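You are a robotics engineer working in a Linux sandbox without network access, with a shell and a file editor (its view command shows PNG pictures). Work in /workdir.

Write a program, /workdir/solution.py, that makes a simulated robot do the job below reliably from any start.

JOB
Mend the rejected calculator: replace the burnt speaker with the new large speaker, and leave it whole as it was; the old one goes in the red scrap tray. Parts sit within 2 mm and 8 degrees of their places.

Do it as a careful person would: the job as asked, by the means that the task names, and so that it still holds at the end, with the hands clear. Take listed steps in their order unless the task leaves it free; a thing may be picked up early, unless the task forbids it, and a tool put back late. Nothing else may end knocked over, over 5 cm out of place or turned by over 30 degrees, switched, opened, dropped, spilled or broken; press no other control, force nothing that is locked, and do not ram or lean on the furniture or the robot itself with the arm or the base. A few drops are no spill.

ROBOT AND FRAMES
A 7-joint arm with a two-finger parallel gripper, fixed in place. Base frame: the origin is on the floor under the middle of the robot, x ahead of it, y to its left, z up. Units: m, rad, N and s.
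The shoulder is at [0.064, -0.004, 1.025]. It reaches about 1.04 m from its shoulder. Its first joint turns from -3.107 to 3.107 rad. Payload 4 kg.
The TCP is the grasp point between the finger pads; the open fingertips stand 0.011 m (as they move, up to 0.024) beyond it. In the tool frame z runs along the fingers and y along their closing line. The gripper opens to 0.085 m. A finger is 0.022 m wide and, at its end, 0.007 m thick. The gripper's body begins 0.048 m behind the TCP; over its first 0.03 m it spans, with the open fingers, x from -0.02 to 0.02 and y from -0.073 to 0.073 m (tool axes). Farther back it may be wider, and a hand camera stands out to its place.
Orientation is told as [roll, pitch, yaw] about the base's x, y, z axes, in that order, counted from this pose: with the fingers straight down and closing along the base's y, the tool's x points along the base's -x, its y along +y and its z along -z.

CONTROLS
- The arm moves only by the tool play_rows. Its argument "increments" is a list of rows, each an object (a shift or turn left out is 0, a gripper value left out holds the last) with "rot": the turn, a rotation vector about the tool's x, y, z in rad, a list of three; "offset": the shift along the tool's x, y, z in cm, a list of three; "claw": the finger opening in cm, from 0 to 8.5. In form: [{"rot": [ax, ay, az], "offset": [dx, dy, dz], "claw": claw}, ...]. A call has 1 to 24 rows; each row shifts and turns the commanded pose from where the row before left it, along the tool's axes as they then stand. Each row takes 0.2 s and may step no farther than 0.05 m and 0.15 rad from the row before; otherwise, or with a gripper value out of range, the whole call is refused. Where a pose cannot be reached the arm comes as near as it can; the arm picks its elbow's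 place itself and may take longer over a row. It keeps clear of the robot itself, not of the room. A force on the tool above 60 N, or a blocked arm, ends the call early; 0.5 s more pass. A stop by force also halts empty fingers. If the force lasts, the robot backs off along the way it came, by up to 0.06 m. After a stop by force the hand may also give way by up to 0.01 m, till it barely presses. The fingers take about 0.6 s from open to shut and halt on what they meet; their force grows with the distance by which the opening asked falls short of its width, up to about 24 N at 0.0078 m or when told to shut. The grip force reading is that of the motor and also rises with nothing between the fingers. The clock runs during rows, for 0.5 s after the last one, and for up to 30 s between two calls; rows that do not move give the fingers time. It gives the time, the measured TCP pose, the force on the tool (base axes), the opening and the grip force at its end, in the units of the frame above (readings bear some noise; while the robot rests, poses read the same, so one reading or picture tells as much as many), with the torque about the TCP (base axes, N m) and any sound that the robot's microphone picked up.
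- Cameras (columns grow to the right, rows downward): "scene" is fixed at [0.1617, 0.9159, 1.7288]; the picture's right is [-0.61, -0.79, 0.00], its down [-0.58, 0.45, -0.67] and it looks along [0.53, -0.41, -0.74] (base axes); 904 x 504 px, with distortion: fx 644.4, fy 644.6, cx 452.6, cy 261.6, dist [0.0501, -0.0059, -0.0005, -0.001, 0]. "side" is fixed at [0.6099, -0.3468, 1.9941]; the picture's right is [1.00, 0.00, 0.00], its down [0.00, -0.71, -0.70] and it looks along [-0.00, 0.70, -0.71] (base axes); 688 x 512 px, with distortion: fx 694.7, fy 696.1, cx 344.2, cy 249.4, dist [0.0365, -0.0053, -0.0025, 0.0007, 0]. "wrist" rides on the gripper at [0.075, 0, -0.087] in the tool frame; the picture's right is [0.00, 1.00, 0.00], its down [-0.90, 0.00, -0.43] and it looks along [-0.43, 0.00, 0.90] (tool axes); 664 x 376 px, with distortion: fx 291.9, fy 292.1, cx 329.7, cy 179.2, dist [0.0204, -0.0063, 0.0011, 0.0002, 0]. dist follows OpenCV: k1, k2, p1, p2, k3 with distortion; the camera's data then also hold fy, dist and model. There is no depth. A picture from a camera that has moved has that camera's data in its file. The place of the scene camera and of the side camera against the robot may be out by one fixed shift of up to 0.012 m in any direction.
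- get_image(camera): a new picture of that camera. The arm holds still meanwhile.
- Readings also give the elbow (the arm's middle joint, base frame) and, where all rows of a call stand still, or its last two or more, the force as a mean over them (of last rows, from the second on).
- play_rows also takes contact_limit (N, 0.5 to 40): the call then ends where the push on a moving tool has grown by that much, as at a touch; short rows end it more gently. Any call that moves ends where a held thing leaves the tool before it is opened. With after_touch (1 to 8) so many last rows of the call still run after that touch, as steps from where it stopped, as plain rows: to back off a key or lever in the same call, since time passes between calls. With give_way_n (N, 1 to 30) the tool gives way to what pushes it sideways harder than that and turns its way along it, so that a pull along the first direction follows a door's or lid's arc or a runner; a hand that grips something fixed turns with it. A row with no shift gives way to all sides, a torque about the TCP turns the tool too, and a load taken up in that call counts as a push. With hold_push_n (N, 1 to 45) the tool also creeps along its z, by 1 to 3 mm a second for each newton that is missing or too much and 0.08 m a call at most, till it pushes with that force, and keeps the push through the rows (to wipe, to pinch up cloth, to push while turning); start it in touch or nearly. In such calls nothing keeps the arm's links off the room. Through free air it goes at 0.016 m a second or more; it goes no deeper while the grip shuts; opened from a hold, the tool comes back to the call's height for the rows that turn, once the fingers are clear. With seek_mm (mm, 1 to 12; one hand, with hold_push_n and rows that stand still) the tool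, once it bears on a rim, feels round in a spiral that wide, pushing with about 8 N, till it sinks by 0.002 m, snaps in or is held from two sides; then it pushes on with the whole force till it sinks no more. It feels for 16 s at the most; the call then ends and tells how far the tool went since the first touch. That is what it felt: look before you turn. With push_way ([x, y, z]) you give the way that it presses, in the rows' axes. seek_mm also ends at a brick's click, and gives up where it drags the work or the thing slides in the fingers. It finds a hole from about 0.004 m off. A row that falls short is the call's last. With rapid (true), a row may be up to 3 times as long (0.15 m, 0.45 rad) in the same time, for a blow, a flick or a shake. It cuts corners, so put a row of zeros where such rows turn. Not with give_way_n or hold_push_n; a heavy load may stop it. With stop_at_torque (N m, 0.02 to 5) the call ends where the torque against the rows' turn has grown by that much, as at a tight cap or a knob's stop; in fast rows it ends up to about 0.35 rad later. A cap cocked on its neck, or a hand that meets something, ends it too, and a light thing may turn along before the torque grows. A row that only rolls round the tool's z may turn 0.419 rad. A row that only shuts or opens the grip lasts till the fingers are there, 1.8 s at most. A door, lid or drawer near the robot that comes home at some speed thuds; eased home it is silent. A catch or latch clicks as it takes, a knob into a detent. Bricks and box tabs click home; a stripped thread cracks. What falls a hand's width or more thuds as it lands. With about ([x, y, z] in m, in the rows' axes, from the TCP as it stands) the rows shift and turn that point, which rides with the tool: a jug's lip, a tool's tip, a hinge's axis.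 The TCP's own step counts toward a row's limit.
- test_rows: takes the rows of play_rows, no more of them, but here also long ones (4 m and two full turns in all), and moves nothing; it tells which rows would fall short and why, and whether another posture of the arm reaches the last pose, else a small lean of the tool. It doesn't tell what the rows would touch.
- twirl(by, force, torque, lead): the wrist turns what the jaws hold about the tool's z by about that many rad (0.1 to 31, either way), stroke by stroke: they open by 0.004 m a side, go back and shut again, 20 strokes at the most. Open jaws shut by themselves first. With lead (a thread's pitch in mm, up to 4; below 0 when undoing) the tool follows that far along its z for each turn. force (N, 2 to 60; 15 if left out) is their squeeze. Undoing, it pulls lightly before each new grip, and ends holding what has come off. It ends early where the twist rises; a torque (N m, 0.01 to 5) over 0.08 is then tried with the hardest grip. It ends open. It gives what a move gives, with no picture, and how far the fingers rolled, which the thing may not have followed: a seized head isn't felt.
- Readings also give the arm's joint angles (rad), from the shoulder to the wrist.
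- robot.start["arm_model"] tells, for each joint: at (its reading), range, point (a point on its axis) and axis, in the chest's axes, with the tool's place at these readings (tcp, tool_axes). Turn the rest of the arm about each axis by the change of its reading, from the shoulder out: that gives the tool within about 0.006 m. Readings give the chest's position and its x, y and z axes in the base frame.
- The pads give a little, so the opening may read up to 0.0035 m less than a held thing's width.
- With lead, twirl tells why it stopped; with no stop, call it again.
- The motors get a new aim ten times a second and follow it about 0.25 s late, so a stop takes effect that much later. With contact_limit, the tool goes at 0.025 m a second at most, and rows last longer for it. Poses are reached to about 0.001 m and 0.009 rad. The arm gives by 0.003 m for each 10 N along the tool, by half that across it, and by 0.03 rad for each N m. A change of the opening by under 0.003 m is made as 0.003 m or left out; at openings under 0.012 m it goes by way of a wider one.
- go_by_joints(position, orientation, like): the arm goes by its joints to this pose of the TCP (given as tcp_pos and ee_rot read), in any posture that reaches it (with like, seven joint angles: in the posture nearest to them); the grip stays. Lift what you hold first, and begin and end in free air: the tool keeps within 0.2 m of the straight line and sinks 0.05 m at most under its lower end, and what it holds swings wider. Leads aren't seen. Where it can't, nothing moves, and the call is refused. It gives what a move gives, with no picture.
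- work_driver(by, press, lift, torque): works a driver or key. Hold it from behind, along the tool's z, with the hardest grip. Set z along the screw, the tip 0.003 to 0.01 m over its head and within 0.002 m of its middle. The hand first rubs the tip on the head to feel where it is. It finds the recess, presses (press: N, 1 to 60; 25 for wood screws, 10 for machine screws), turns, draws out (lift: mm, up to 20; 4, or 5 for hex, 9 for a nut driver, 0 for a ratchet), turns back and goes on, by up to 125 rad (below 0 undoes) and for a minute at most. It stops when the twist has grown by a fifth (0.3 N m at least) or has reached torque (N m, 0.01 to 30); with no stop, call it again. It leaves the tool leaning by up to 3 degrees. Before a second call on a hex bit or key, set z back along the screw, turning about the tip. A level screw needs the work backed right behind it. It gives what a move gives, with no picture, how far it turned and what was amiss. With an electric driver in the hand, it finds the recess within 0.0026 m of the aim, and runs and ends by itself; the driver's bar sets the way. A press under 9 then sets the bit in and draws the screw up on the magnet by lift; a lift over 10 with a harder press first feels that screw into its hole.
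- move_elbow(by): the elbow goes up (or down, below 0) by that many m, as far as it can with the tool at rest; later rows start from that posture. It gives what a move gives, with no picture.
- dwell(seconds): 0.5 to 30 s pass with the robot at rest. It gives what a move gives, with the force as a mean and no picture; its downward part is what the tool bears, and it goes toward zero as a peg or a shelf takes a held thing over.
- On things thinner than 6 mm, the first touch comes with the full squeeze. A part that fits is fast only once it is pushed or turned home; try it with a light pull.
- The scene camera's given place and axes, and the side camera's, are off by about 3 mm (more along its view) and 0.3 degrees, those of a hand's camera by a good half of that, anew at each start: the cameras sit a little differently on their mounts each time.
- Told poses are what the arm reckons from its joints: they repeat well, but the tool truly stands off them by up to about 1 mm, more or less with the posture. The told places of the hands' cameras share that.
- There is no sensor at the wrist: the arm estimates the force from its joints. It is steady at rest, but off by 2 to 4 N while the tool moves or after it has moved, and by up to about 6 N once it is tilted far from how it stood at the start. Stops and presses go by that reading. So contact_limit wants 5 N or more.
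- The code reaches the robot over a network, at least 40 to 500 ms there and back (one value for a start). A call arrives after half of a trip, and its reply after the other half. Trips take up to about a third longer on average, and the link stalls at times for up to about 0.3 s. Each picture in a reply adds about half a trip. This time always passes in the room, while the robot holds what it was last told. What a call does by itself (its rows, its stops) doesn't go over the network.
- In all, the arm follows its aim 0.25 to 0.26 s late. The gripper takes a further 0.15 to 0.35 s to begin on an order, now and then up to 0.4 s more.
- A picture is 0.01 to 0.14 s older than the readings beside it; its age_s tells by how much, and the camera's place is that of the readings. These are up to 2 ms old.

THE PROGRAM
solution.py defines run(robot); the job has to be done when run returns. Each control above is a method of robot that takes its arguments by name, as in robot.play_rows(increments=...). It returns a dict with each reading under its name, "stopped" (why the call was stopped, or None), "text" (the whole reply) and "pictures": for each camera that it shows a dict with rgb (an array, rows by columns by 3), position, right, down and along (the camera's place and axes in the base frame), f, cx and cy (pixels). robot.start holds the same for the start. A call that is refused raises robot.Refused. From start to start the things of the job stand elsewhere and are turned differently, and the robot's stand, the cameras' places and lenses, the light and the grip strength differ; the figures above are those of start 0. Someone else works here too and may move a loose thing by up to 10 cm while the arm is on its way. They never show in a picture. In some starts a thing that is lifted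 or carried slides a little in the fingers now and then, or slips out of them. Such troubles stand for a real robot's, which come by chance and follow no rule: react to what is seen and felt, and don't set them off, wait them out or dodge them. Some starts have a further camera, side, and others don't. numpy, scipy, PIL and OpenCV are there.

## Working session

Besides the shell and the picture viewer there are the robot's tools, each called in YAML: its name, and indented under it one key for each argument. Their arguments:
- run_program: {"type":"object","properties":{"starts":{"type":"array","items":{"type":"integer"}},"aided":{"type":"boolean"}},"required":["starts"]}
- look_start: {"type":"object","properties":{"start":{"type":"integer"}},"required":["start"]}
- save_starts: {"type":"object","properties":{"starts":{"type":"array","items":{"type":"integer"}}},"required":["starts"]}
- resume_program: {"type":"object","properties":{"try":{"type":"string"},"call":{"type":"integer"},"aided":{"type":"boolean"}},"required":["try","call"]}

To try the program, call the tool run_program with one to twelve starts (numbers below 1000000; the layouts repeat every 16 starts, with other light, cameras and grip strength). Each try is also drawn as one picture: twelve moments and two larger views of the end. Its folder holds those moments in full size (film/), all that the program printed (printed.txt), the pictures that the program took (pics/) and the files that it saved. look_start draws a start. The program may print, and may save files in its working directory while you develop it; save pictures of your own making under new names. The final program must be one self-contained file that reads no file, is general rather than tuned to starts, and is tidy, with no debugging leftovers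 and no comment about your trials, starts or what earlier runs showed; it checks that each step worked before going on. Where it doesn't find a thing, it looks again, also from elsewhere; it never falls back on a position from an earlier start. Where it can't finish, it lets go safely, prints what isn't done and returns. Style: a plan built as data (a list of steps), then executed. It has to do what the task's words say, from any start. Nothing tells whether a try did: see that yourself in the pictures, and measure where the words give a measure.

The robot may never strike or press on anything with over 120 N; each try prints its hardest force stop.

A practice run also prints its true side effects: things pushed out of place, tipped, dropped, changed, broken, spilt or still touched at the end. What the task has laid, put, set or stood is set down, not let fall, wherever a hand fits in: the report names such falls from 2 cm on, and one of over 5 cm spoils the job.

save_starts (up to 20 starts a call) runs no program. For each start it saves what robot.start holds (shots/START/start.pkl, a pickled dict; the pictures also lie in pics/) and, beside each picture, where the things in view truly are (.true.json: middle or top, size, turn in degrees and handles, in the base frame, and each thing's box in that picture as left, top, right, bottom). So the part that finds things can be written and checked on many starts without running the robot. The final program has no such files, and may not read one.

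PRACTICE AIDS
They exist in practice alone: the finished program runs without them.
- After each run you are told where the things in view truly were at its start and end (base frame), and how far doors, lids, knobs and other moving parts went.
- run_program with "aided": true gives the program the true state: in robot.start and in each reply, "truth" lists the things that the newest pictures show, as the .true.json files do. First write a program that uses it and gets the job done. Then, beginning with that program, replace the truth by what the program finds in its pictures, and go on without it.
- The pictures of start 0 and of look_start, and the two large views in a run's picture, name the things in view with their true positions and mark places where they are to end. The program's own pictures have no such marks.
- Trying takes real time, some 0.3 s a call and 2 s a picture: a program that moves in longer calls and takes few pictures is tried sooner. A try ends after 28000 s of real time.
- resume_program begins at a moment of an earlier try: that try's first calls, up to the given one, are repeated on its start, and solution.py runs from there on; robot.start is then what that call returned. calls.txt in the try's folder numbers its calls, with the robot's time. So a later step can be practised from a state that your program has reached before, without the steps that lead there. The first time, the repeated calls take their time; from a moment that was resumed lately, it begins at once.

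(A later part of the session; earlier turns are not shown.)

```bash
cd /workdir; cat dev/p6_job.py dev/p7_plan.py
```

```text
# ---------------------------------------------------------------- the job

CASE_TOPS = (0.80, 0.73, 0.87, 0.66, 0.94)              # heights at which to look for the case
BEARINGS = (0.0, 0.6, -0.6, 1.2, -1.2)                  # to look round from, if it is not in sight
OUTLOOK = 0.175                                         # height over the case for wide views
OUTLOOKS = ((-0.25, -0.06), (0.02, -0.02), (0.2, -0.04))
NUDGES = np.array([(0, 0), (1, 0), (-1, 0), (0, 1), (0, -1), (2, 0), (-2, 0)]) * MM
AIM_OFF = np.array([0.4, -0.4, 0]) * MM                 # for the camera's slant and the arm's creep as it sinks
UNLATCH_PUSHES = (0.008, 0.012, 0.016)
TRIAL_LIFT = 0.007                                      # less than the height of the fixture's walls
LEAN_BACK = 62 * DEG                                    # of the hand, to tip a part over
PRESS_LAG = 0.025
ATTEMPTS = 14


class Job:
    def __init__(self, robot):
        self.robot = robot
        self.arm = Arm(robot)
        self.case = None
        self.bench = None
        self.places = {}        # where each loose thing was last seen
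        self.latched = {HATCH, BOARD, RETAINER}     # still to be freed
        self.speaker_offset = np.zeros(3)           # of the new speaker from the middle of its seat
        self.missed = []        # poses of the hand at which a grip has failed
        self.fallen = set()
        self.upsets = []        # for each turn that a tumbled part still needs, the grips to choose from
        self.refusals = 0       # of a part to latch
        self.attempt = 0

    # ------------------------------------------------------------ getting to know the bench

    def find_calculator(self):
        pictures = self.robot.start["pictures"]
        names = sorted(pictures)
        views = [self.arm.view(name, pictures[name]) for name in names]
        home = self.arm.pose
        for turn in BEARINGS:
            if self.spot_case(views):
                return
            bearing = self.arm.bearing(home) + turn
            position = self.arm.shoulder + (0.45 * np.cos(bearing), 0.45 * np.sin(bearing), 0.1)
            self.arm.jump(upright(position, bearing - np.pi / 2))
            views = [self.arm.look(name) for name in names]
        if not self.spot_case(views):
            raise Unfinished("the calculator is nowhere to be seen")

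    def spot_case(self, views):
        """Search the views for the case, and confirm a find from right above it."""
        for z in CASE_TOPS:
            for view in views:
                sighting = find_shut_case(view, self.arm.shoulder, 0.8, z)
                if sighting.sure:
                    self.arm.jump(raised(sighting.pose, OUTLOOK))
                    sighting = find_shut_case(self.arm.look(), sighting.pose[:2, 3], 0.1, sighting.pose[2, 3])
                if sighting.sure:
                    self.case = sighting.pose
                    return True
        return False

    def calibrate_camera(self):
        """Views of the case from three sides tell how the hand camera really sits on its mount."""
        def placing(values, view):
            return inv(twisted(view.camera, values[6:])) @ twisted(self.case, values)

        views = []
        for turn in (-np.pi, -np.pi / 2, 0):
            self.arm.move(spun(raised(self.case, 0.046), turn), pause=2)
            views.append(self.arm.look())
        spread = (0.01, 0.01, 0.01, 1e-4, 1e-4, 0.05) + (0.002,) * 3 + (0.003,) * 3
        values, match, _ = adjust(SHUT_CASE, views, placing, spread, (10, 8, 6, 4, 3, 2, 2))
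        if match < 0.6:
            raise Retry("the views of the case do not agree")
        self.case = twisted(self.case, values)
        self.arm.mount = twisted(self.arm.mount, values[6:])

    def feel_height(self):
        """Pictures cannot tell how high the camera sits; a touch on the hatch does."""
        self.arm.move(raised(self.case, 0.03))
        self.arm.set_fingers(0.028)
        self.arm.move(raised(self.case, 0.012), step=0.01, pause=1)
        error = self.arm.sink(self.case[2, 3])
        touched = self.arm.lag > TOUCH
        self.arm.move(raised(self.case, 0.03))
        if not touched or abs(error) > 0.011:
            raise Retry("the hatch was not felt where it was seen")
        self.case = raised(self.case, error)
        self.arm.mount = motion(-error * UP) @ self.arm.mount

    def survey(self):
        self.arm.set_fingers(WIDE_OPEN)
        views = [self.look_from(hand) for hand in self.outlooks()]
        for thing in (TRAY, NEW_SPEAKER):
            sighting = best_of([find(thing.model, view, view.tool[:2, 3], 0.3, [self.bench_top]) for view in views])
            self.places[thing] = (sighting if sighting.sure else self.search(thing, self.case)).pose
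        self.bench = Bench(self.case, views, self.places)
        self.places.update({part: seat_of(part, self.case) for part in (HATCH, BOARD, RETAINER, BURNT_SPEAKER)})

    # ------------------------------------------------------------ the steps of the repair

    def take_out(self, part):
        self.grasp(part)
        if part in self.latched:
            self.unlatch(part)
        self.park(part)

    def scrap(self, part):
        def lies_in_tray():
            inside = (inv(self.places[TRAY]) @ self.places[part])[:3, 3]
            return np.all(np.abs(inside[:2]) < (TRAY.room - part.size[0] / 2) / 2) and inside[2] < TRAY.size[2]

        if not (self.upsets and lies_in_tray()):
            self.grasp(part)
            spots = [upright(TRAY_FLOOR * UP, turn) for turn in np.arange(0, 2 * np.pi, np.pi / 4)]
            spot = min(spots, key=lambda spot: self.awkwardness(
                part, self.places[TRAY] @ spot @ inv(self.arm.held), self.arm.grip))
            self.approach(TRAY, spot @ inv(self.arm.held))
            self.set_down(part, self.places[TRAY] @ spot)
        self.resight(TRAY)
        if not lies_in_tray():
            raise Retry(f"the {part.name} is not in the tray")
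        self.upsets = []

    def put_in(self, part):
        if self.arm.click != "snap":
            self.take_squarely(part)
            self.line_up(part)
            self.lower_in(part)
        if self.arm.part is not None:
            self.let_go(part)
        self.check_seated(part)

    def withdraw(self):
        self.arm.move(at_height(self.arm.aim, self.case[2, 3] + 0.12))

    def give_up(self):
        """Set down what the hand holds, and get clear of the work."""
        if self.bench is None:
            return
        part = self.arm.part
        with suppress(Retry, Unfinished, self.robot.Refused):
            if part is not None and part not in self.latched:
                self.park(part)
        with suppress(Retry, Unfinished, self.robot.Refused):
            if self.arm.part is not None:
                self.arm.sink(self.bench_top)
                self.let_go(part)
            self.withdraw()

    # ------------------------------------------------------------ looking

    @property
    def bench_top(self):
        return self.case[2, 3] - CASE_HEIGHT

    def supports(self, thing):
        """The heights at which the thing may rest level."""
        if thing is TRAY:
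            return [self.bench_top]
        return [self.bench_top, self.bench_top + TRAY_FLOOR, self.case[2, 3] - thing.depth, self.case[2, 3]]

    def outlooks(self):
        return [self.case @ motion((x, y, OUTLOOK)) for x, y in OUTLOOKS]

    def look_from(self, hand):
        self.travel(hand)
        return self.arm.look()

    def search(self, thing, near):
        """Look for a thing from farther off and from other sides, and then for one that has tumbled over."""
        if self.arm.part is None:
            self.arm.set_fingers(WIDE_OPEN)
        above = upright((*near[:2, 3], self.case[2, 3] + 0.09), self.arm.bearing(near))
        views = []
        for hand in [spun(above, turn) for turn in (-np.pi / 2, np.pi / 2)] + self.outlooks():
            views.append(self.look_from(hand))
            sighting = find(thing.model, views[-1], hand[:2, 3], 0.25, self.supports(thing))
            if sighting.sure:
                return sighting
        if thing in (BURNT_SPEAKER, NEW_SPEAKER) and self.bench is not None:
            sighting = find_underside(thing.underside, views, at_height(near, self.bench_top + 0.008)[:3, 3])
            if sighting.plausible:
                x, y, z = sighting.pose[:3, 2]
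                self.places[thing] = upright(sighting.pose[:3, 3], np.arctan2(y, x))
                self.upsets = [SPEAKER_FACE_DOWN if z > np.cos(15 * DEG) else SPEAKER_ON_EDGE]
                raise Moved(f"the {thing.name} has tumbled over")
        raise Unfinished(f"the {thing.name} is nowhere to be seen")

    def resight(self, thing):
        """Bring the thing's place up to date; tells whether it is still where it was."""
        last, view = self.places[thing], self.arm.look()
        sighting = settle(thing.model, view, last, self.supports(thing))
        if sighting.score < 0.8:
            sighting = best_of([sighting, find(thing.model, view, last[:2, 3], 0.13, self.supports(thing))], 0.03)
        unmoved = sighting.plausible and distance(last, sighting.pose) < 0.004
        if not (unmoved or sighting.sure):
            sighting = self.search(thing, last)
        self.places[thing] = spun_towards(sighting.pose, yaw_of(last), thing.model.period)
        return unmoved

    def sight_case(self, view):
        """The case has a little play in its fixture."""
        sighting = fit(CASE, view, self.case, IN_FIXTURE)
        if sighting.match < 0.4:
            raise Retry("the case is not to be made out")
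        return sighting.pose

    def measure_grip(self, view):
        """See how the part sits in the fingers now; returns its pose."""
        hand = view.tool @ HAND
        sighting = fit_in_fingers(self.arm.part, view, hand @ self.arm.held)
        if sighting.plausible and self.arm.grip.plain:
            self.arm.held = inv(hand) @ sighting.pose
        return hand @ self.arm.held

    def has_come_out(self, part):
        """With the hand a little raised: the part has come up, and the case has not."""
        view = self.arm.look()
        case = best_of([fit(CASE, view, raised(self.case, lift), IN_FIXTURE) for lift in (0, TRIAL_LIFT)]).pose
        rise = self.measure_grip(view)[2, 3] - seat_of(part, case)[2, 3]
        return case[2, 3] < self.case[2, 3] + TRIAL_LIFT / 2 and (self.arm.click == "pop" or rise > TRIAL_LIFT / 2)

    def check_seated(self, part):
        view = self.arm.look()
        case = self.sight_case(view)
        seat = seat_of(part, case)
        if part.latches:
            sighting = fit(part.model, view, seat, LEVEL)
            seated = sighting.plausible and self.arm.click == "snap"
        else:
            sighting = settle(part.model, view, seat, [seat[2, 3]])
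            seated = sighting.sure and norm(lean_of(sighting.pose)) < 3 * DEG
        self.places[part] = sighting.pose
        if not seated or distance(seat, sighting.pose) > 0.002:
            raise Retry(f"the {part.name} does not sit in its place")
        if part is NEW_SPEAKER:
            self.speaker_offset = (inv(seat) @ sighting.pose)[:3, 3] * (1, 1, 0)

    # ------------------------------------------------------------ handling

    def clear_height(self):
        """The height at which the fingers and what they hold pass over the case."""
        if self.arm.part is None:
            return self.case[2, 3] + 0.025
        ends = np.outer((-0.5, 0.5), (self.arm.part.size[0], 0, 0))
        return self.case[2, 3] + 0.012 - carry(self.arm.held, ends)[:, 2].min()

    def rise(self, z=0.0):
        z = max(z, self.clear_height())
        if self.arm.aim[2, 3] < z - 0.002:
            self.arm.move(at_height(self.arm.aim, z), step=0.02, pause=1)

    def travel(self, hand):
        """Go to above the pose, clear of the case."""
        z = max(hand[2, 3], self.clear_height())
        self.rise(min(z, self.clear_height() + 0.02))
        self.arm.move(at_height(hand, z), step=0.04 if self.arm.part is None else 0.03, pause=1)

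    def approach(self, thing, hand):
        """Come just over a pose given in the thing's frame, making sure on the way that it is still there."""
        for move in (self.travel, lambda pose: self.arm.move(pose, step=0.02, pause=1, guarded=True)):
            move(self.places[thing] @ hand @ motion((0, 0, thing.size[2] + 0.006)))
            if not self.resight(thing):
                raise Moved(f"the {thing.name} is not where it was")

    def others(self, *things):
        return {thing: pose for thing, pose in self.places.items() if thing not in things}

    def awkwardness(self, part, hand, grip):
        """How badly the hand gets at a part in this pose."""
        misses = sum(distance(hand, miss) < 0.004 and abs(wrapped(yaw_of(hand) - yaw_of(miss), np.pi)) < 0.2
                     for miss in self.missed)
        return (self.bench.crowding(hand, grip, self.others(part)) + 0.8 * misses
                + 10 * (abs(self.arm.wrist_angle(hand)) > WRIST_LIMIT)
                + 0.1 * abs(wrapped(yaw_of(hand) - yaw_of(self.case))))

    def choose_grip(self, part, grips):
        """Pick the best of the grips, and get the fingers ready for it."""
        grip = min(grips, key=lambda grip: grip.oddness + self.awkwardness(part, self.places[part] @ grip.hand, grip))
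        self.rise()
        self.arm.set_fingers(grip.opening)
        return grip

    def close_in(self, part, grip):
        hand = self.places[part] @ grip.hand
        self.missed.append(hand)
        self.arm.set_fingers(grip.opening)
        self.arm.move(hand, step=0.008, pause=1, guarded=True)
        if self.arm.lag > 0.004:
            raise Retry(f"the fingers met something over the {part.name}")
        self.arm.shut_on(part, grip, self.places[part])
        self.missed.pop()

    def grasp(self, part):
        if self.arm.part is not None:
            return
        while self.upsets:
            self.tip_over(part, self.upsets.pop(0))
        grip = self.choose_grip(part, grips_of(part)[:1 if part in self.latched else None])
        self.approach(part, grip.hand)
        self.close_in(part, grip)

    def take_squarely(self, part):
        """Get a plain grip, and a fresh one now and then while the part will not go in.

        The retainer looks the same from both sides, but only latches the right way up."""
        if self.arm.part is not None and part is RETAINER and part in self.fallen and self.refusals >= 2:
            self.park(part)
            self.places[part] = spun(self.places[part], np.pi / 2)
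            self.upsets, self.refusals = [RETAINER_FACE_DOWN, RETAINER_ON_EDGE], 0
        elif self.arm.part is not None and self.attempt % 3 == 2:
            self.park(part)
        self.grasp(part)
        if not self.arm.grip.plain:
            self.park(part)
            raise Retry(f"the {part.name} has to be taken afresh")

    def tip_over(self, part, grips):
        """Take a tumbled part, lean the hand right back, and set it down so."""
        grip = self.choose_grip(part, grips)
        self.travel(self.places[part] @ grip.hand @ motion(0.04 * UP))
        self.close_in(part, grip)
        spot = self.bench.free_spot(np.array([0.09, 0.09]), self.others(part), self.arm.shoulder, UPRIGHT_REACH)
        spots = [upright(spot[:3, 3], self.arm.bearing(spot) + turn * DEG) for turn in (180, 155, 205, 130, 230)]
        leaning = motion(0.012 * UP, (0, LEAN_BACK, 0))
        spot = min(spots, key=lambda spot: round(self.bench.crowding(spot @ leaning, grip, self.others(part)), 1))
        self.rise(self.case[2, 3] + 0.05)
        self.travel(raised(spot, 0.09))
        self.arm.move(raised(spot @ leaning, 0.06))
        self.arm.move(raised(spot @ leaning, 0.012), step=0.02, pause=1, guarded=True)
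        self.arm.sink((spot @ leaning)[2, 3])
        self.arm.relax()
        self.arm.set_fingers(grip.opening)
        self.places[part] = spot
        self.arm.move(raised(self.arm.aim, 0.08))
        self.arm.move(raised(spot, 0.09))
        self.arm.jump(raised(spot, 0.09))

    def unlatch(self, part):
        """The case lies loose, so it is pushed against its fixture's wall while the part is pulled."""
        start = self.arm.aim
        for push in UNLATCH_PUSHES:
            for pull in np.arange(0, 0.03, 0.002):
                if self.arm.click == "pop" or self.arm.pose[2, 3] > start[2, 3] + 0.004:
                    break
                self.arm.move(start @ motion((0, push + pull / 4, pull)), step=0.004)
            self.arm.move(raised(start, max(TRIAL_LIFT, pull if self.arm.click == "pop" else 0)), pause=1)
            if self.has_come_out(part):
                self.latched.remove(part)
                return
            self.arm.click = None
            self.arm.move(start, step=0.004)
        self.let_go(part)
        raise Retry(f"the {part.name} does not come out")

    def park(self, part):
        spot = self.bench.free_spot(part.room, self.others(part), self.arm.shoulder, UPRIGHT_REACH)
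        self.travel(spot @ inv(self.arm.held))
        self.set_down(part, spot)

    def set_down(self, part, spot):
        self.measure_grip(self.arm.look())
        hand = spot @ inv(self.arm.held)
        self.arm.move(raised(hand, 0.008), step=0.015)
        if self.arm.sink(hand[2, 3]) < 0.012:
            self.let_go(part)
            self.places[part] = spot
            self.resight(part)
            if norm(lean_of(self.places[part])) < 6 * DEG:
                return
        self.bench.block(spot, part.room)
        raise Retry(f"something is in the way of the {part.name}")

    def let_go(self, part):
        self.arm.relax()
        self.places[part] = self.arm.pose @ self.arm.held
        self.arm.set_fingers(self.arm.grip.opening)
        self.rise(self.places[part][2, 3] + part.size[2] + 0.015)

    def line_up(self, part):
        """Hold the part just over its seat, by comparing it with the case in one picture.

        The retainer has to pass over both its pins and the speaker's magnet."""
        off_centre = self.speaker_offset / 2 if part is RETAINER else 0
        over_seat = motion(AIM_OFF + off_centre + (part.entry + 0.003) * UP)
        self.travel(seat_of(part, self.case) @ inv(self.arm.held))
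        for _ in range(4):
            view = self.arm.look()
            pose = self.measure_grip(view)
            wanted = seat_of(part, self.sight_case(view)) @ over_seat
            hand = wanted @ inv(pose) @ self.arm.aim
            if flat_distance(wanted, pose) > 0.002:
                self.arm.move(at_height(hand, max(hand[2, 3], self.arm.aim[2, 3])), step=0.01)
            self.arm.move(hand, step=0.01, pause=1)
            if flat_distance(wanted, pose) < 0.0007 and distance(wanted, pose) < 0.003:
                return

    def lower_in(self, part):
        """Where the part lands on a pin or rim, lift it and try a little to the side.

        If it is nowhere as low as expected, a second round settles for the lowest place of the first."""
        above = self.arm.aim
        z = (seat_of(part, self.case) @ inv(self.arm.held))[2, 3]
        snug, gaps = part.snug, []
        for nudge in [*NUDGES, *NUDGES]:
            if len(gaps) == len(NUDGES):
                snug = min(min(gaps) + 0.0005, part.snug + 0.003)
            if gaps:
                self.arm.move(at_height(self.arm.aim, above[2, 3]))
                self.arm.move(above @ motion((*nudge, 0)))
            gaps.append(self.arm.sink(z, lag=0.004))
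            if gaps[-1] < snug or self.arm.click == "snap":
                return self.press_home(part, z)
        raise Retry(f"the {part.name} did not sink into its seat")

    def press_home(self, part, z):
        while part.latches and self.arm.click != "snap":
            if self.arm.lag > PRESS_LAG or self.arm.aim[2, 3] < z - PRESS_LAG - 0.008:
                self.arm.relax()
                self.refusals += 1
                raise Retry(f"the {part.name} did not latch")
            self.arm.move(raised(self.arm.aim, -0.003), step=0.003)


def seat_of(part, case):
    return case @ motion((0, 0, -part.depth))


# ---------------------------------------------------------------- the plan

@dataclass
class Step:
    text: str
    action: Callable
    parts: tuple = ()


PLAN = [
    Step("find the calculator", Job.find_calculator),
    Step("calibrate the hand camera", Job.calibrate_camera),
    Step("feel the height of the case", Job.feel_height),
    Step("find the tray, the new speaker and free places", Job.survey),
    Step("take the hatch off", Job.take_out, (HATCH,)),
    Step("take the voice board out", Job.take_out, (BOARD,)),
    Step("take the retainer out", Job.take_out, (RETAINER,)),
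    Step("lay the burnt speaker in the scrap tray", Job.scrap, (BURNT_SPEAKER,)),
    Step("put the new speaker in", Job.put_in, (NEW_SPEAKER,)),
    Step("put the retainer back", Job.put_in, (RETAINER,)),
    Step("put the voice board back", Job.put_in, (BOARD,)),
    Step("put the hatch back", Job.put_in, (HATCH,)),
    Step("take the hand away", Job.withdraw),
]


def perform(job, step):
    """Carry out a step, beginning it again as long as there are attempts left."""
    job.arm.click, job.refusals = None, 0
    for job.attempt in range(ATTEMPTS):
        try:
            step.action(job, *step.parts)
            return
        except (Retry, job.robot.Refused) as setback:
            print(f"{step.text}: {setback}")
            if isinstance(setback, Dropped):
                job.places[setback.part] = setback.pose
                job.fallen.add(setback.part)
    raise Unfinished("every attempt failed")


def run(robot):
    job = Job(robot)
    for index, step in enumerate(PLAN):
        try:
            perform(job, step)
        except Unfinished as reason:
            job.give_up()
            print(f"Stopped, because {reason}. Not done: " + "; ".join(left.text for left in PLAN[index:]) + ".")
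            return
    print("The calculator has its new speaker and is whole again; the burnt one is in the scrap tray.")
```

```bash
cd /workdir; cat dev/harness.py dev/x_turn.py dev/x_drop.py; echo; ls runs/024_start5 | head -50; cat runs/024_start5/log.txt | cut -c1-220 | grep -v "^settle\|^infingers\|^casefit" | head -150
```

```text
# ================================================================ development harness
import os, time, traceback, pickle
np.set_printoptions(precision=1, suppress=True, linewidth=200)
_SH={'service hatch':HATCH,'rejected calculator':'C','voice board':BOARD,'speaker retainer':RETAINER,'burnt speaker':BURNT_SPEAKER,'large speaker':NEW_SPEAKER,'scrap tray':TRAY}
class _Log:
    job=None; n=0; pics=0; truth={}; f=None; t=0; step=''
def _say(*a): print(f'{_Log.n:3d} {_Log.t:6.1f}',*a,file=_Log.f); _Log.f.flush()
def _rel(P):
    j=_Log.job; C=j.case if j.case is not None else np.eye(4); E=inv(C)@P
    return f"({E[0,3]*1e3:.1f},{E[1,3]*1e3:.1f},{E[2,3]*1e3:.1f} y{yaw_of(E)/DEG:.1f} l{lean_of(E)[0]/DEG:.1f},{lean_of(E)[1]/DEG:.1f})"
def _true(th):
    t=_Log.truth.get(th)
    if t is None: return ''
    z=t['foot_top_z'][1] if th=='C' else t['centre'][2]-th.size[2]/2
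    return f" TRUE{_rel(upright([*t['centre'][:2],z],np.radians(t['yaw'])))[:-10]} t{t.get('tilt')})"
class _Robot:
    def __init__(s,r): s.r=r; s.start=r.start; s.Refused=r.Refused
    def __getattr__(s,name):
        def call(**kw):
            if name=='play_rows' and 'SABOTAGE' in globals():
                out=SABOTAGE(s.r,kw)
                if out is not None: return out
            out=getattr(s.r,name)(**kw); _Log.n+=1; _Log.t=out.get('t',_Log.t)
            if 'truth' in out and name=='get_image': _Log.truth={_SH[t['name']]:t for t in out['truth'] if t['name'] in _SH and 'centre' in t}
            return out
        return call
def _wrap(cls,name,after):
    old=getattr(cls,name)
    def new(self,*a,**k):
        r=old(self,*a,**k); after(self,r,*a,**k); return r
    setattr(cls,name,new)
_note=Arm.note
def _n(self,reading,aim):
    try: _note(self,reading,aim)
    finally:
        F=np.array(reading['contact_force'])
        _say('   arm',_rel(self.pose),f"lag {self.lag*1e3:.1f} F{F} op {reading['opening']*1e3:.1f} q7 {reading['joint angles'][6]:.2f}",reading.get('heard',''),reading['stopped'] or '')
Arm.note=_n
_look=Arm.look
def _l(self,name='wrist'):
    pic=self.robot.get_image(camera=name)['pictures'][name]; v=self.view(name,pic); j=_Log.job
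    _say('   look',name,_Log.pics)
    if SAVE: pickle.dump(dict(pic=pic,camera=v.camera,tool=v.tool,opening=v.opening,case=j.case,held=self.held,part=self.part and self.part.name,places={k.name:p for k,p in j.places.items()},truth={getattr(k,'name',k):t for k,t in _Log.truth.items()},step=_Log.step),open(f'v{_Log.pics}.pkl','wb'))
    _Log.pics+=1; return v
Arm.look=_l
def _wrapf(name,after):
    old=globals()[name]
    def new(*a,**k):
        r=old(*a,**k); after(r,*a,**k); return r
    globals()[name]=new
_depth=[0]
_find=find
def find(*a,**k):
    _depth[0]+=1
    try: r=_find(*a,**k)
    finally: _depth[0]-=1
    _say(' find',_rel(r.pose),f'm {r.match:.2f} s {r.seen:.2f}'); return r
_wrapf('settle',lambda r,*a,**k: _depth[0] or _say(' settle',_rel(r.pose),f'm {r.match:.2f} s {r.seen:.2f}'))
_wrapf('find_shut_case',lambda r,*a,**k: _say(' case?',_rel(r.pose),f'm {r.match:.2f} s {r.seen:.2f}'))
_wrapf('fit_in_fingers',lambda r,p,v,g: _say(' infingers',p.name,_rel(r.pose),f'm {r.match:.2f} held',(inv(v.tool@HAND)@r.pose)[:3,3]*1e3,turn_of(inv(v.tool@HAND)@r.pose)/DEG,_true(p)))
_wrap(Job,'resight',lambda s,r,th: _say(' resight',th.name,r,_rel(s.places[th]),_true(th)))
_wrap(Job,'sight_case',lambda s,r,v: _Log.truth and _say(' case',_true('C')))
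_wrap(Job,'has_come_out',lambda s,r,p: _say(' out',r))
_wrapf('fit',lambda r,m,*a,**k: m is CASE and _say(' casefit',_rel(r.pose),f'm {r.match:.2f} s {r.seen:.2f}'))
_wrap(Arm,'sink',lambda s,r,*a,**k: _say(' sink',round(r*1e3,1)))
_wrap(Job,'feel_height',lambda s,r: _say(' mount',(inv(s.arm.told_mount)@s.arm.mount)[:3,3]*1e3,turn_of(inv(s.arm.told_mount)@s.arm.mount)/DEG,'case z',round(s.case[2,3],4)))
_perform=perform
def perform(job,step):
    _Log.job=job; _Log.step=step.text; _say('STEP',step.text)
    def action(job,*a):
        try: step.action(job,*a)
        except Exception as e: _say('EXC',type(e).__name__,e); raise
    _perform(job,Step(step.text,action,step.parts))
_run=run
SAVE=True
def run(robot):
    _Log.f=open('log.txt','w'); t0=time.process_time()
    _run(_Robot(robot)); print(f'calls {_Log.n} pics {_Log.pics} t {_Log.t:.0f} cpu {time.process_time()-t0:.0f}')
_wrap(Job,'choose_grip',lambda s,g,p,_: _say(' grip',p.name,g.hand[:3,3]*1e3,f'turn {yaw_of(g.hand)/DEG:.0f} w {g.width*1e3:.0f} op {g.opening*1e3:.0f} odd {g.oddness:.2f} awk {s.awkwardness(p,s.places[p]@g.hand,g):.2f}'))
_wrapf('find_underside',lambda r,*a,**k: _say(' find underside',_rel(r.pose),f'm {r.match:.2f} s {r.seen:.2f}'))

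def _flip_ret(job):
    if not getattr(job,'flipped',0):
        job.flipped=1
        job.places[RETAINER]=spun(job.places[RETAINER],np.pi/2); job.upsets=[RETAINER_FACE_DOWN,RETAINER_ON_EDGE]; job.fallen.add(RETAINER)
    job.grasp(RETAINER); job.park(RETAINER)
def _topple(job,part):
    if getattr(job,'toppled',None) is part: return
    job.grasp(part); job.park(part)
    job.toppled=part
    job.tip_over(part,turning_grips(0.018,0.008,sides=8))
    job.places[part]=raised(job.places[part],0.0)
    job.arm.move(raised(job.places[part],0.06),pause=1); job.arm.look()
    _say('SAB',part.name,_true(part))
PLAN.insert(7,Step('flip retainer',_flip_ret))
PLAN.insert(8,Step('topple burnt',_topple,(BURNT_SPEAKER,)))
PLAN.insert(10,Step('topple new',_topple,(NEW_SPEAKER,)))

_rng=None; _done={}
DROPS_PER_STEP=1
def SABOTAGE(r,kw):
    global _rng
    j=_Log.job
    if _rng is None: _rng=np.random.default_rng(int(abs(r.start['pictures']['wrist']['rgb'].astype(int).sum())+SEED)%100000)
    if j is None or j.arm.part is None or j.arm.part in j.latched or not j.arm.grip.plain: return None
    rows=kw['increments']
    if 'offset' not in rows[0] or np.hypot(*rows[0]['offset'][:2])*len(rows)<8 or _done.get(_Log.step,0)>=DROPS_PER_STEP: return None
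    _done[_Log.step]=_done.get(_Log.step,0)+1
    k=int(_rng.integers(0,max(1,len(rows)-2)))
    new=[dict(x) for x in rows[:k+3]]
    new[k]['claw']=j.arm.grip.width*100+1.0
    r.play_rows(increments=new)
    out=dict(r.play_rows(increments=[{'claw':0}])); out['stopped']='sabotage'
    p=j.arm.part; tr=r.get_image(camera='scene').get('truth',[])
    _Log.truth={_SH[t['name']]:t for t in tr if t['name'] in _SH and 'centre' in t}
    _say('SAB',p.name,k,len(rows),_true(p))
    return out
SEED=0

calls.txt
film
film.png
log.txt
pics
printed.txt
solution.py
v0.pkl
v1.pkl
v10.pkl
v11.pkl
v12.pkl
v13.pkl
v14.pkl
v15.pkl
v16.pkl
v17.pkl
v18.pkl
v19.pkl
v2.pkl
v20.pkl
v21.pkl
v22.pkl
v23.pkl
v24.pkl
v25.pkl
v26.pkl
v27.pkl
v28.pkl
v29.pkl
v3.pkl
v30.pkl
v31.pkl
v32.pkl
v33.pkl
v34.pkl
v35.pkl
v36.pkl
v37.pkl
v38.pkl
v39.pkl
v4.pkl
v40.pkl
v41.pkl
v42.pkl
v43.pkl
v44.pkl
v45.pkl
v46.pkl
v47.pkl
  0    0.0 STEP find the calculator
  0    0.0  case? (394.7,445.9,798.2 y-45.1 l-0.0,-0.0) m 0.87 s 0.84
  1    4.1    arm (395.1,445.9,972.6 y-45.1 l-0.0,0.2) lag -0.6 F[-1.4  1.4  0.5] op 85.1 q7 1.35  
  2    4.1    look wrist 0
  2    4.1  case? (392.6,451.0,797.7 y-44.9 l0.0,0.0) m 1.00 s 0.92
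  2    4.1 STEP calibrate the hand camera
  3    9.8    arm (-0.2,0.2,46.7 y179.9 l-0.1,0.1) lag 0.7 F[-1.7  1.2  0. ] op 85.1 q7 -1.42  
  4   10.8    arm (-0.1,0.2,46.8 y180.0 l-0.1,0.1) lag 0.8 F[-1.7  1.1  0. ] op 85.1 q7 -1.42  
  5   10.8    look wrist 1
  6   14.4    arm (-0.2,0.1,46.8 y-90.1 l-0.1,-0.1) lag 0.8 F[-4.1  1.4 -0.1] op 85.1 q7 -0.07  
  7   14.4    look wrist 2
  8   17.9    arm (0.4,0.2,47.1 y-0.1 l0.1,-0.0) lag 1.1 F[-2.5  0.5 -0.3] op 85.1 q7 1.27  
  9   17.9    look wrist 3
  9   17.9 STEP feel the height of the case
 10   19.0    arm (0.1,-0.6,30.7 y-0.0 l0.1,-0.1) lag 0.7 F[-1.5  1.1 -0.7] op 85.1 q7 1.26  
 11   20.4    arm (0.1,-0.9,30.2 y-0.0 l0.0,-0.1) lag 0.2 F[-1.6  1.4 -0.8] op 27.7 q7 1.26  
 12   21.6    arm (0.3,-0.7,12.3 y-0.0 l0.0,-0.1) lag 0.3 F[-2.7 -0.2 -0.3] op 27.7 q7 1.26  
 13   22.6    arm (0.1,-0.5,7.7 y-0.0 l0.0,-0.1) lag -0.4 F[-2.2  0.3  1.5] op 27.7 q7 1.26  
 14   23.7    arm (0.1,-0.0,4.3 y-0.0 l0.0,-0.1) lag 0.2 F[-3.4  2.3  1.2] op 27.7 q7 1.25  
 15   24.7    arm (0.1,-0.2,1.4 y-0.0 l0.0,-0.1) lag 1.3 F[-2.9 -0.1  2.5] op 27.7 q7 1.25  
 16   25.7    arm (0.1,-0.2,1.2 y-0.0 l0.1,-0.1) lag 5.1 F[-4.2 -1.7  7.9] op 27.7 q7 1.25  
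 16   25.7  sink 1.2
 17   26.7    arm (-0.4,0.5,30.0 y-0.0 l0.1,-0.0) lag 0.0 F[-1.8  1.5 -0.8] op 27.7 q7 1.27  
 17   26.7 STEP find the tray, the new speaker and free places
 18   28.9    arm (-0.4,0.5,28.9 y-0.0 l0.1,-0.1) lag 0.1 F[-1.7  1.5 -0.8] op 85.1 q7 1.27  
 19   29.9    arm (-0.3,0.2,45.2 y-0.0 l0.1,-0.0) lag 0.2 F[-2.5  2.7  0.3] op 85.1 q7 1.28  
 20   32.5    arm (-250.4,-60.0,174.5 y-0.0 l0.1,-0.1) lag -0.5 F[-1.4  2.2  0.8] op 85.1 q7 0.87  
 21   32.5    look wrist 4
 22   34.9    arm (21.1,-20.8,174.4 y-0.0 l0.1,-0.0) lag -0.6 F[-2.1  1.3  1.9] op 85.1 q7 1.35  
 23   34.9    look wrist 5
 24   36.9    arm (200.7,-40.1,175.0 y-0.0 l0.1,-0.0) lag 0.0 F[-0.9  2.3  1.2] op 85.1 q7 1.69  
 25   36.9    look wrist 6
 25   36.9  find (40.1,-27.7,-40.0 y-179.3 l0.0,-0.0) m 0.00 s 1.00
 25   36.9  find (274.8,-28.6,-40.0 y-162.0 l0.0,-0.0) m 1.00 s 1.00
 25   36.9  find (274.6,-29.0,-40.0 y-161.9 l0.0,-0.0) m 1.00 s 1.00
 25   36.9  find (141.0,-80.1,-40.0 y46.1 l0.0,-0.0) m 0.80 s 0.60
 25   36.9  find (139.2,-80.8,-40.0 y46.3 l0.0,-0.0) m 0.95 s 0.63
 25   36.9  find (138.1,-80.7,-40.0 y46.2 l0.0,-0.0) m 0.97 s 0.67
 25   36.9 STEP take the hatch off
 26   40.4    arm (200.1,-40.0,175.0 y-0.0 l0.1,-0.0) lag 0.0 F[-1.   2.2  1.2] op 23.2 q7 1.69  
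 26   40.4  grip hatch [0.  0.  4.8] turn 0 w 12 op 23 odd 0.00 awk 0.00
 27   42.6    arm (-0.8,0.4,24.8 y-0.0 l0.0,-0.1) lag -0.2 F[-1.6  0.7  0.3] op 23.2 q7 1.28  
 28   42.6    look wrist 7
 28   42.6  settle (0.2,0.2,-4.0 y-0.1 l0.0,-0.0) m 0.92 s 0.74
 28   42.6  resight hatch True (0.2,0.2,-4.0 y-0.1 l0.0,-0.0)  TRUE(-0.2,0.1,-2.4 y-0.1  t0)
 29   43.8    arm (1.1,0.2,23.0 y-0.0 l0.1,-0.1) lag 0.2 F[-2.9  2.5 -0.3] op 23.2 q7 1.29  
 30   43.8    look wrist 8
 30   43.8  settle (0.0,0.1,-4.0 y-0.0 l0.0,-0.0) m 0.92 s 0.74
 30   43.8  resight hatch True (0.0,0.1,-4.0 y-0.0 l0.0,-0.0)  TRUE(-0.2,0.1,-2.4 y-0.1  t0)
 31   45.7    arm (0.4,0.4,1.4 y-0.0 l0.1,-0.1) lag 0.6 F[-1.6  1.4 -0.3] op 23.2 q7 1.28  
 32   47.0    arm (0.4,0.3,1.6 y-0.0 l0.0,-0.1) lag 0.5 F[-2.4  0.2  0.7] op 12.2 q7 1.28  
 33   48.0    arm (0.4,0.3,1.5 y-0.0 l-0.7,-0.1) lag 0.4 F[-11.3 -11.4   6.7] op 12.2 q7 1.28  
 34   48.8    arm (0.4,0.3,1.7 y0.0 l-0.9,-0.1) lag -1.4 F[-12.  -10.5   3.4] op 12.2 q7 1.28  
 35   49.6    arm (-0.1,0.7,3.1 y-0.0 l-1.1,-0.1) lag -2.0 F[-10.4  -9.3   2.1] op 12.2 q7 1.28 pop 
 36   50.6    arm (-0.0,0.6,7.7 y-0.0 l0.1,-0.1) lag -0.4 F[-2.2  1.7  0.9] op 12.2 q7 1.28  
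 37   50.6    look wrist 9
 37   50.6  casefit (-0.0,0.6,0.3 y-0.0 l0.0,0.0) m 0.83 s 0.66
 37   50.6  casefit (-0.0,0.6,0.3 y-0.0 l0.0,0.0) m 0.83 s 0.67
 37   50.6  infingers hatch (-0.1,1.1,2.3 y-0.2 l0.0,0.1) m 0.90 held [-0.1  0.4 -5.6] [ 0.   0.1 -0.1]  TRUE(-0.2,1.5,3.6 y-0.1  t1)
 37   50.6  out True
 38   51.9    arm (-0.0,0.3,18.2 y-0.0 l0.1,-0.0) lag 0.5 F[-3.   2.3 -0.3] op 12.2 q7 1.28  
 39   55.1    arm (-168.8,-47.4,17.5 y-89.7 l0.1,0.1) lag -0.2 F[-1.2  1.7 -0.3] op 12.2 q7 -0.34  
 40   55.1    look wrist 10
 40   55.1  infingers hatch (-168.3,-46.9,11.9 y-89.8 l0.1,0.2) m 0.93 held [-0.1  0.4 -5.6] [ 0.   0.1 -0. ]  TRUE(-168.6,-46.3,13.6 y-90.1  t0)
 41   56.6    arm (-168.5,-47.5,-26.5 y-90.2 l0.0,0.1) lag -0.1 F[-1.5  1.5  0.5] op 12.2 q7 -0.34  
 42   57.6    arm (-168.4,-48.0,-30.5 y-90.2 l-0.1,0.0) lag -0.1 F[-1.   2.1  1.7] op 12.2 q7 -0.34  
 43   58.6    arm (-168.6,-48.2,-34.4 y-90.2 l-0.1,0.0) lag -0.0 F[-1.9  1.4  0.4] op 12.2 q7 -0.34  
 44   59.6    arm (-168.6,-47.9,-34.8 y-90.2 l-0.1,0.2) lag 3.6 F[-2.2 -0.9  6.1] op 12.2 q7 -0.33  
 44   59.6  sink -0.4
 45   60.5    arm (-168.6,-47.9,-34.7 y-90.2 l-0.1,0.1) lag 0.6 F[-1.8  1.   1.7] op 12.2 q7 -0.34  
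 46   61.7    arm (-168.5,-47.9,-35.7 y-90.2 l-0.1,0.1) lag -0.4 F[-3.2  1.1  1.2] op 22.8 q7 -0.34  
 47   63.3    arm (-168.5,-47.9,25.2 y-90.2 l-0.1,0.1) lag 0.2 F[-2.4 -0.4 -0.4] op 22.8 q7 -0.34  
 48   63.3    look wrist 11
 48   63.3  settle (-168.5,-47.2,-40.0 y-90.1 l0.0,-0.0) m 0.99 s 0.82
 48   63.3  resight hatch True (-168.5,-47.2,-40.0 y-90.1 l0.0,-0.0)  TRUE(-169.3,-47.0,-38.4 y-90.1  t0)
 48   63.3 STEP take the voice board out
 49   64.7    arm (-168.6,-47.9,25.3 y-90.2 l-0.1,0.1) lag 0.2 F[-2.4 -0.5 -0.3] op 27.0 q7 -0.34  
 49   64.7  grip voice board [0.  0.  3.8] turn 0 w 16 op 27 odd 0.00 awk 0.00
 50   67.9    arm (0.5,-0.5,25.5 y-0.0 l0.1,-0.0) lag 0.5 F[-2.5  2.8  0.4] op 27.0 q7 1.28  
 51   67.9    look wrist 12
 51   67.9  settle (0.3,0.3,-14.0 y0.0 l0.0,-0.0) m 0.93 s 0.93
 51   67.9  resight voice board True (0.3,0.3,-14.0 y0.0 l0.0,-0.0)  TRUE(-0.9,0.8,-12.4 y-0.1  t0)
 52   69.7    arm (-0.4,0.4,5.7 y-0.1 l0.1,-0.1) lag -0.1 F[-0.9  1.5  1.2] op 27.0 q7 1.29  
 53   69.7    look wrist 13
 53   69.7  settle (0.4,0.6,-14.0 y0.0 l0.0,-0.0) m 0.95 s 0.80
 53   69.7  resight voice board True (0.4,0.6,-14.0 y0.0 l0.0,-0.0)  TRUE(-0.9,0.8,-12.4 y-0.1  t0)
 54   71.4    arm (0.6,0.7,-10.4 y-0.1 l0.1,-0.1) lag -0.2 F[-1.3  0.8  0.1] op 27.0 q7 1.28  
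 55   72.6    arm (0.5,0.4,-10.2 y-0.1 l0.1,-0.1) lag 0.1 F[-2.5  0.5 -0.3] op 16.0 q7 1.29  
 56   73.7    arm (0.5,0.3,-10.3 y-0.0 l-0.7,-0.1) lag 0.0 F[-13.7  -9.5   4.6] op 16.0 q7 1.29  
 57   74.5    arm (0.4,0.3,-10.2 y0.0 l-0.8,-0.1) lag -1.9 F[-13.3  -8.9   1.6] op 16.0 q7 1.29  
 58   75.3    arm (0.5,0.3,-10.0 y-0.0 l-1.0,-0.1) lag -3.7 F[-12.3  -7.6  -0.9] op 16.0 q7 1.29  
 59   76.1    arm (0.5,0.3,-9.4 y-0.0 l-1.3,-0.1) lag -5.1 F[-12.8 -10.2  -0.9] op 16.0 q7 1.29  
 60   77.0    arm (0.5,0.3,-8.9 y-0.0 l-1.7,-0.1) lag -6.6 F[-11.7  -7.5  -3.4] op 16.0 q7 1.29  
 61   77.8    arm (0.3,0.6,-6.3 y-0.0 l-1.7,-0.1) lag -6.0 F[-12.1  -9.2  -2.5] op 16.0 q7 1.29 pop 
 62   78.8    arm (0.4,0.8,1.3 y-0.1 l0.1,-0.1) lag -0.4 F[-2.4  1.5  0.3] op 16.0 q7 1.29  
 63   78.8    look wrist 14
 63   78.8  casefit (-0.3,0.4,0.1 y-0.1 l-0.0,0.0) m 0.82 s 0.65
 63   78.8  casefit (-0.3,0.4,0.2 y-0.1 l-0.0,0.0) m 0.82 s 0.65
 63   78.8  infingers voice board (0.2,1.2,-2.4 y-0.2 l0.1,0.0) m 0.91 held [-0.2  0.4 -3.8] [ 0.   0.1 -0.1]  TRUE(-0.2,1.5,-1.4 y-0.1  t1)
 63   78.8  out True
 64   80.1    arm (0.6,0.5,16.2 y-0.1 l0.1,-0.0) lag 0.4 F[-1.8  0.  -0.9] op 16.0 q7 1.29  
 65   83.5    arm (-252.4,-51.3,16.1 y-90.1 l0.0,-0.0) lag 0.3 F[-1.7  1.8 -1.5] op 16.0 q7 -0.47  
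 66   83.5    look wrist 15
 66   83.5  infingers voice board (-252.0,-50.5,12.5 y-90.1 l-0.1,0.1) m 0.78 held [-0.2  0.4 -3.8] [0.  0.1 0. ]  TRUE(-252.7,-49.7,13.6 y-90.1  t0)
 67   84.9    arm (-252.2,-51.2,-28.7 y-90.0 l-0.1,-0.0) lag -0.5 F[-3.   1.3  0.7] op 16.0 q7 -0.47  
 68   86.0    arm (-252.1,-51.8,-32.1 y-90.0 l0.0,-0.0) lag 0.1 F[-2.   1.7  0.2] op 16.0 q7 -0.47  
 69   87.0    arm (-251.9,-51.6,-36.1 y-90.0 l0.0,0.1) lag 0.1 F[-2.5  1.7  0.8] op 16.0 q7 -0.47  
 70   88.0    arm (-252.0,-51.6,-36.3 y-90.0 l-0.1,0.2) lag 3.9 F[-2.8 -0.5  6. ] op 16.0 q7 -0.46  
 70   88.0  sink -0.1
 71   88.8    arm (-252.0,-51.6,-36.2 y-90.0 l-0.1,0.1) lag 0.6 F[-2.8  1.   2.9] op 16.0 q7 -0.46  
 72   90.0    arm (-251.9,-51.7,-36.5 y-90.0 l-0.1,0.1) lag 0.3 F[-2.1  1.7  0.6] op 27.0 q7 -0.46  
 73   91.6    arm (-252.3,-51.4,24.9 y-90.0 l-0.1,0.1) lag -0.1 F[-3.3  1.8  1.1] op 27.0 q7 -0.48  
 74   91.6    look wrist 16
 74   91.6  settle (-252.2,-50.9,-40.0 y-90.0 l0.0,-0.0) m 0.81 s 1.00
 74   91.6  resight voice board True (-252.2,-50.9,-40.0 y-90.0 l0.0,-0.0)  TRUE(-252.0,-50.4,-38.4 y-90.1  t0)
 74   91.6 STEP take the retainer out
 75   93.0    arm (-252.2,-51.5,24.5 y-90.0 l-0.1,0.1) lag -0.5 F[-3.2  2.   1.1] op 38.8 q7 -0.48  
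 75   93.0  grip retainer [0.  0.  1.7] turn 0 w 28 op 39 odd 0.00 awk 1.00
 76   96.3    arm (0.8,-1.6,25.6 y-0.3 l0.2,0.1) lag 0.6 F[-2.5  0.8  0.9] op 38.8 q7 1.29  
 77   96.3    look wrist 17
 77   96.3  settle (-0.0,0.4,-26.0 y-0.0 l0.0,-0.0) m 0.99 s 1.00
 77   96.3  resight retainer True (-0.0,0.4,-26.0 y-0.0 l0.0,-0.0)  TRUE(-0.9,0.8,-24.4 y-0.1  t0)
 78   98.6    arm (-0.2,-0.5,-9.1 y-0.3 l0.1,0.1) lag -0.8 F[-1.6 -0.7  1. ] op 38.8 q7 1.29  
 79   98.6    look wrist 18
 79   98.6  settle (0.1,0.7,-26.0 y-0.1 l0.0,-0.0) m 0.94 s 1.00
 79   98.6  resight retainer True (0.1,0.7,-26.0 y-0.1 l0.0,-0.0)  TRUE(-0.9,0.8,-24.4 y-0.1  t0)
 80  100.3    arm (-0.1,0.2,-24.8 y-0.3 l0.1,0.1) lag -0.5 F[-2.3  1.2  1.4] op 38.8 q7 1.29  
 81  101.8    arm (-0.9,0.4,-24.2 y-0.3 l0.0,0.1) lag 0.4 F[-4.1  1.1  0.7] op 28.1 q7 1.29  
 82  102.8    arm (-1.0,0.4,-24.4 y-0.2 l-0.5,0.1) lag 0.2 F[-14.6 -10.6   5.5] op 28.1 q7 1.29  
 83  103.6    arm (-0.9,0.4,-24.3 y-0.2 l-0.6,0.1) lag -1.7 F[-13.8  -9.4   1.7] op 28.1 q7 1.29  
 84  104.4    arm (-0.9,0.3,-24.0 y-0.2 l-0.8,0.1) lag -3.4 F[-12.5  -8.7  -1.3] op 28.1 q7 1.29  
 85  105.2    arm (-1.0,0.3,-23.3 y-0.2 l-1.2,0.1) lag -4.7 F[-14.1 -10.1  -3.2] op 28.1 q7 1.30  
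 86  106.0    arm (-0.8,0.8,-22.4 y-0.2 l-1.5,0.0) lag -5.8 F[-12.7  -9.   -3.3] op 28.1 q7 1.30 pop 
 87  107.1    arm (-0.3,1.2,-14.4 y-0.3 l0.2,0.1) lag 0.2 F[-0.7  1.6  1.8] op 28.1 q7 1.29  
 88  107.1    look wrist 19
 88  107.1  casefit (-0.4,0.4,0.1 y0.0 l-0.0,0.0) m 0.78 s 0.59
 88  107.1  casefit (-0.4,0.4,4.8 y0.1 l-0.0,-0.0) m 0.14 s 0.56
 88  107.1  infingers retainer (1.1,1.5,-16.2 y0.0 l0.1,-0.0) m 0.85 held [ 1.4  0.4 -1.8] [-0.  -0.1  0.4]  TRUE(0.5,2.2,-14.4 y-0.1  t1)
 88  107.1  out True
 89  108.6    arm (-0.3,0.8,13.7 y-0.3 l0.1,0.1) lag -0.2 F[-0.6  0.2 -0.8] op 28.1 q7 1.29  
 90  111.8    arm (-216.7,65.7,14.1 y-90.5 l0.1,0.1) lag 0.2 F[-2.7  0.9  1.8] op 28.1 q7 -0.40  
 91  111.8    look wrist 20
 91  111.8  infingers retainer (-217.0,64.8,12.9 y-90.6 l-0.1,0.2) m 0.74 held [ 1.5  0.3 -1.8] [-0.  -0.1 -0.1]  TRUE(-216.5,65.5,14.6 y-90.1  t0)
 92  113.3    arm (-215.6,66.3,-29.1 y-89.9 l0.1,0.1) lag 1.1 F[-2.4  0.5 -0.1] op 28.1 q7 -0.38  
 93  114.3    arm (-215.6,66.1,-33.9 y-89.9 l0.1,0.1) lag 0.3 F[-2.9  1.8  0.2] op 28.1 q7 -0.38  
 94  115.3    arm (-215.6,66.1,-38.0 y-89.9 l0.1,0.1) lag 0.2 F[-2.7  3.4 -0.8] op 28.1 q7 -0.38  
 95  116.3    arm (-215.8,66.4,-38.9 y-89.9 l0.1,0.1) lag 3.3 F[-3.7  0.9  4. ] op 28.1 q7 -0.38  
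 95  116.3  sink -0.7
 96  117.1    arm (-215.8,66.4,-38.8 y-89.9 l0.1,0.1) lag 0.6 F[-3.3  2.6  0.7] op 28.1 q7 -0.38  
 97  118.4    arm (-215.7,66.3,-38.9 y-89.9 l0.1,0.1) lag 0.5 F[-3.2  2.2 -0.2] op 38.8 q7 -0.38  
```

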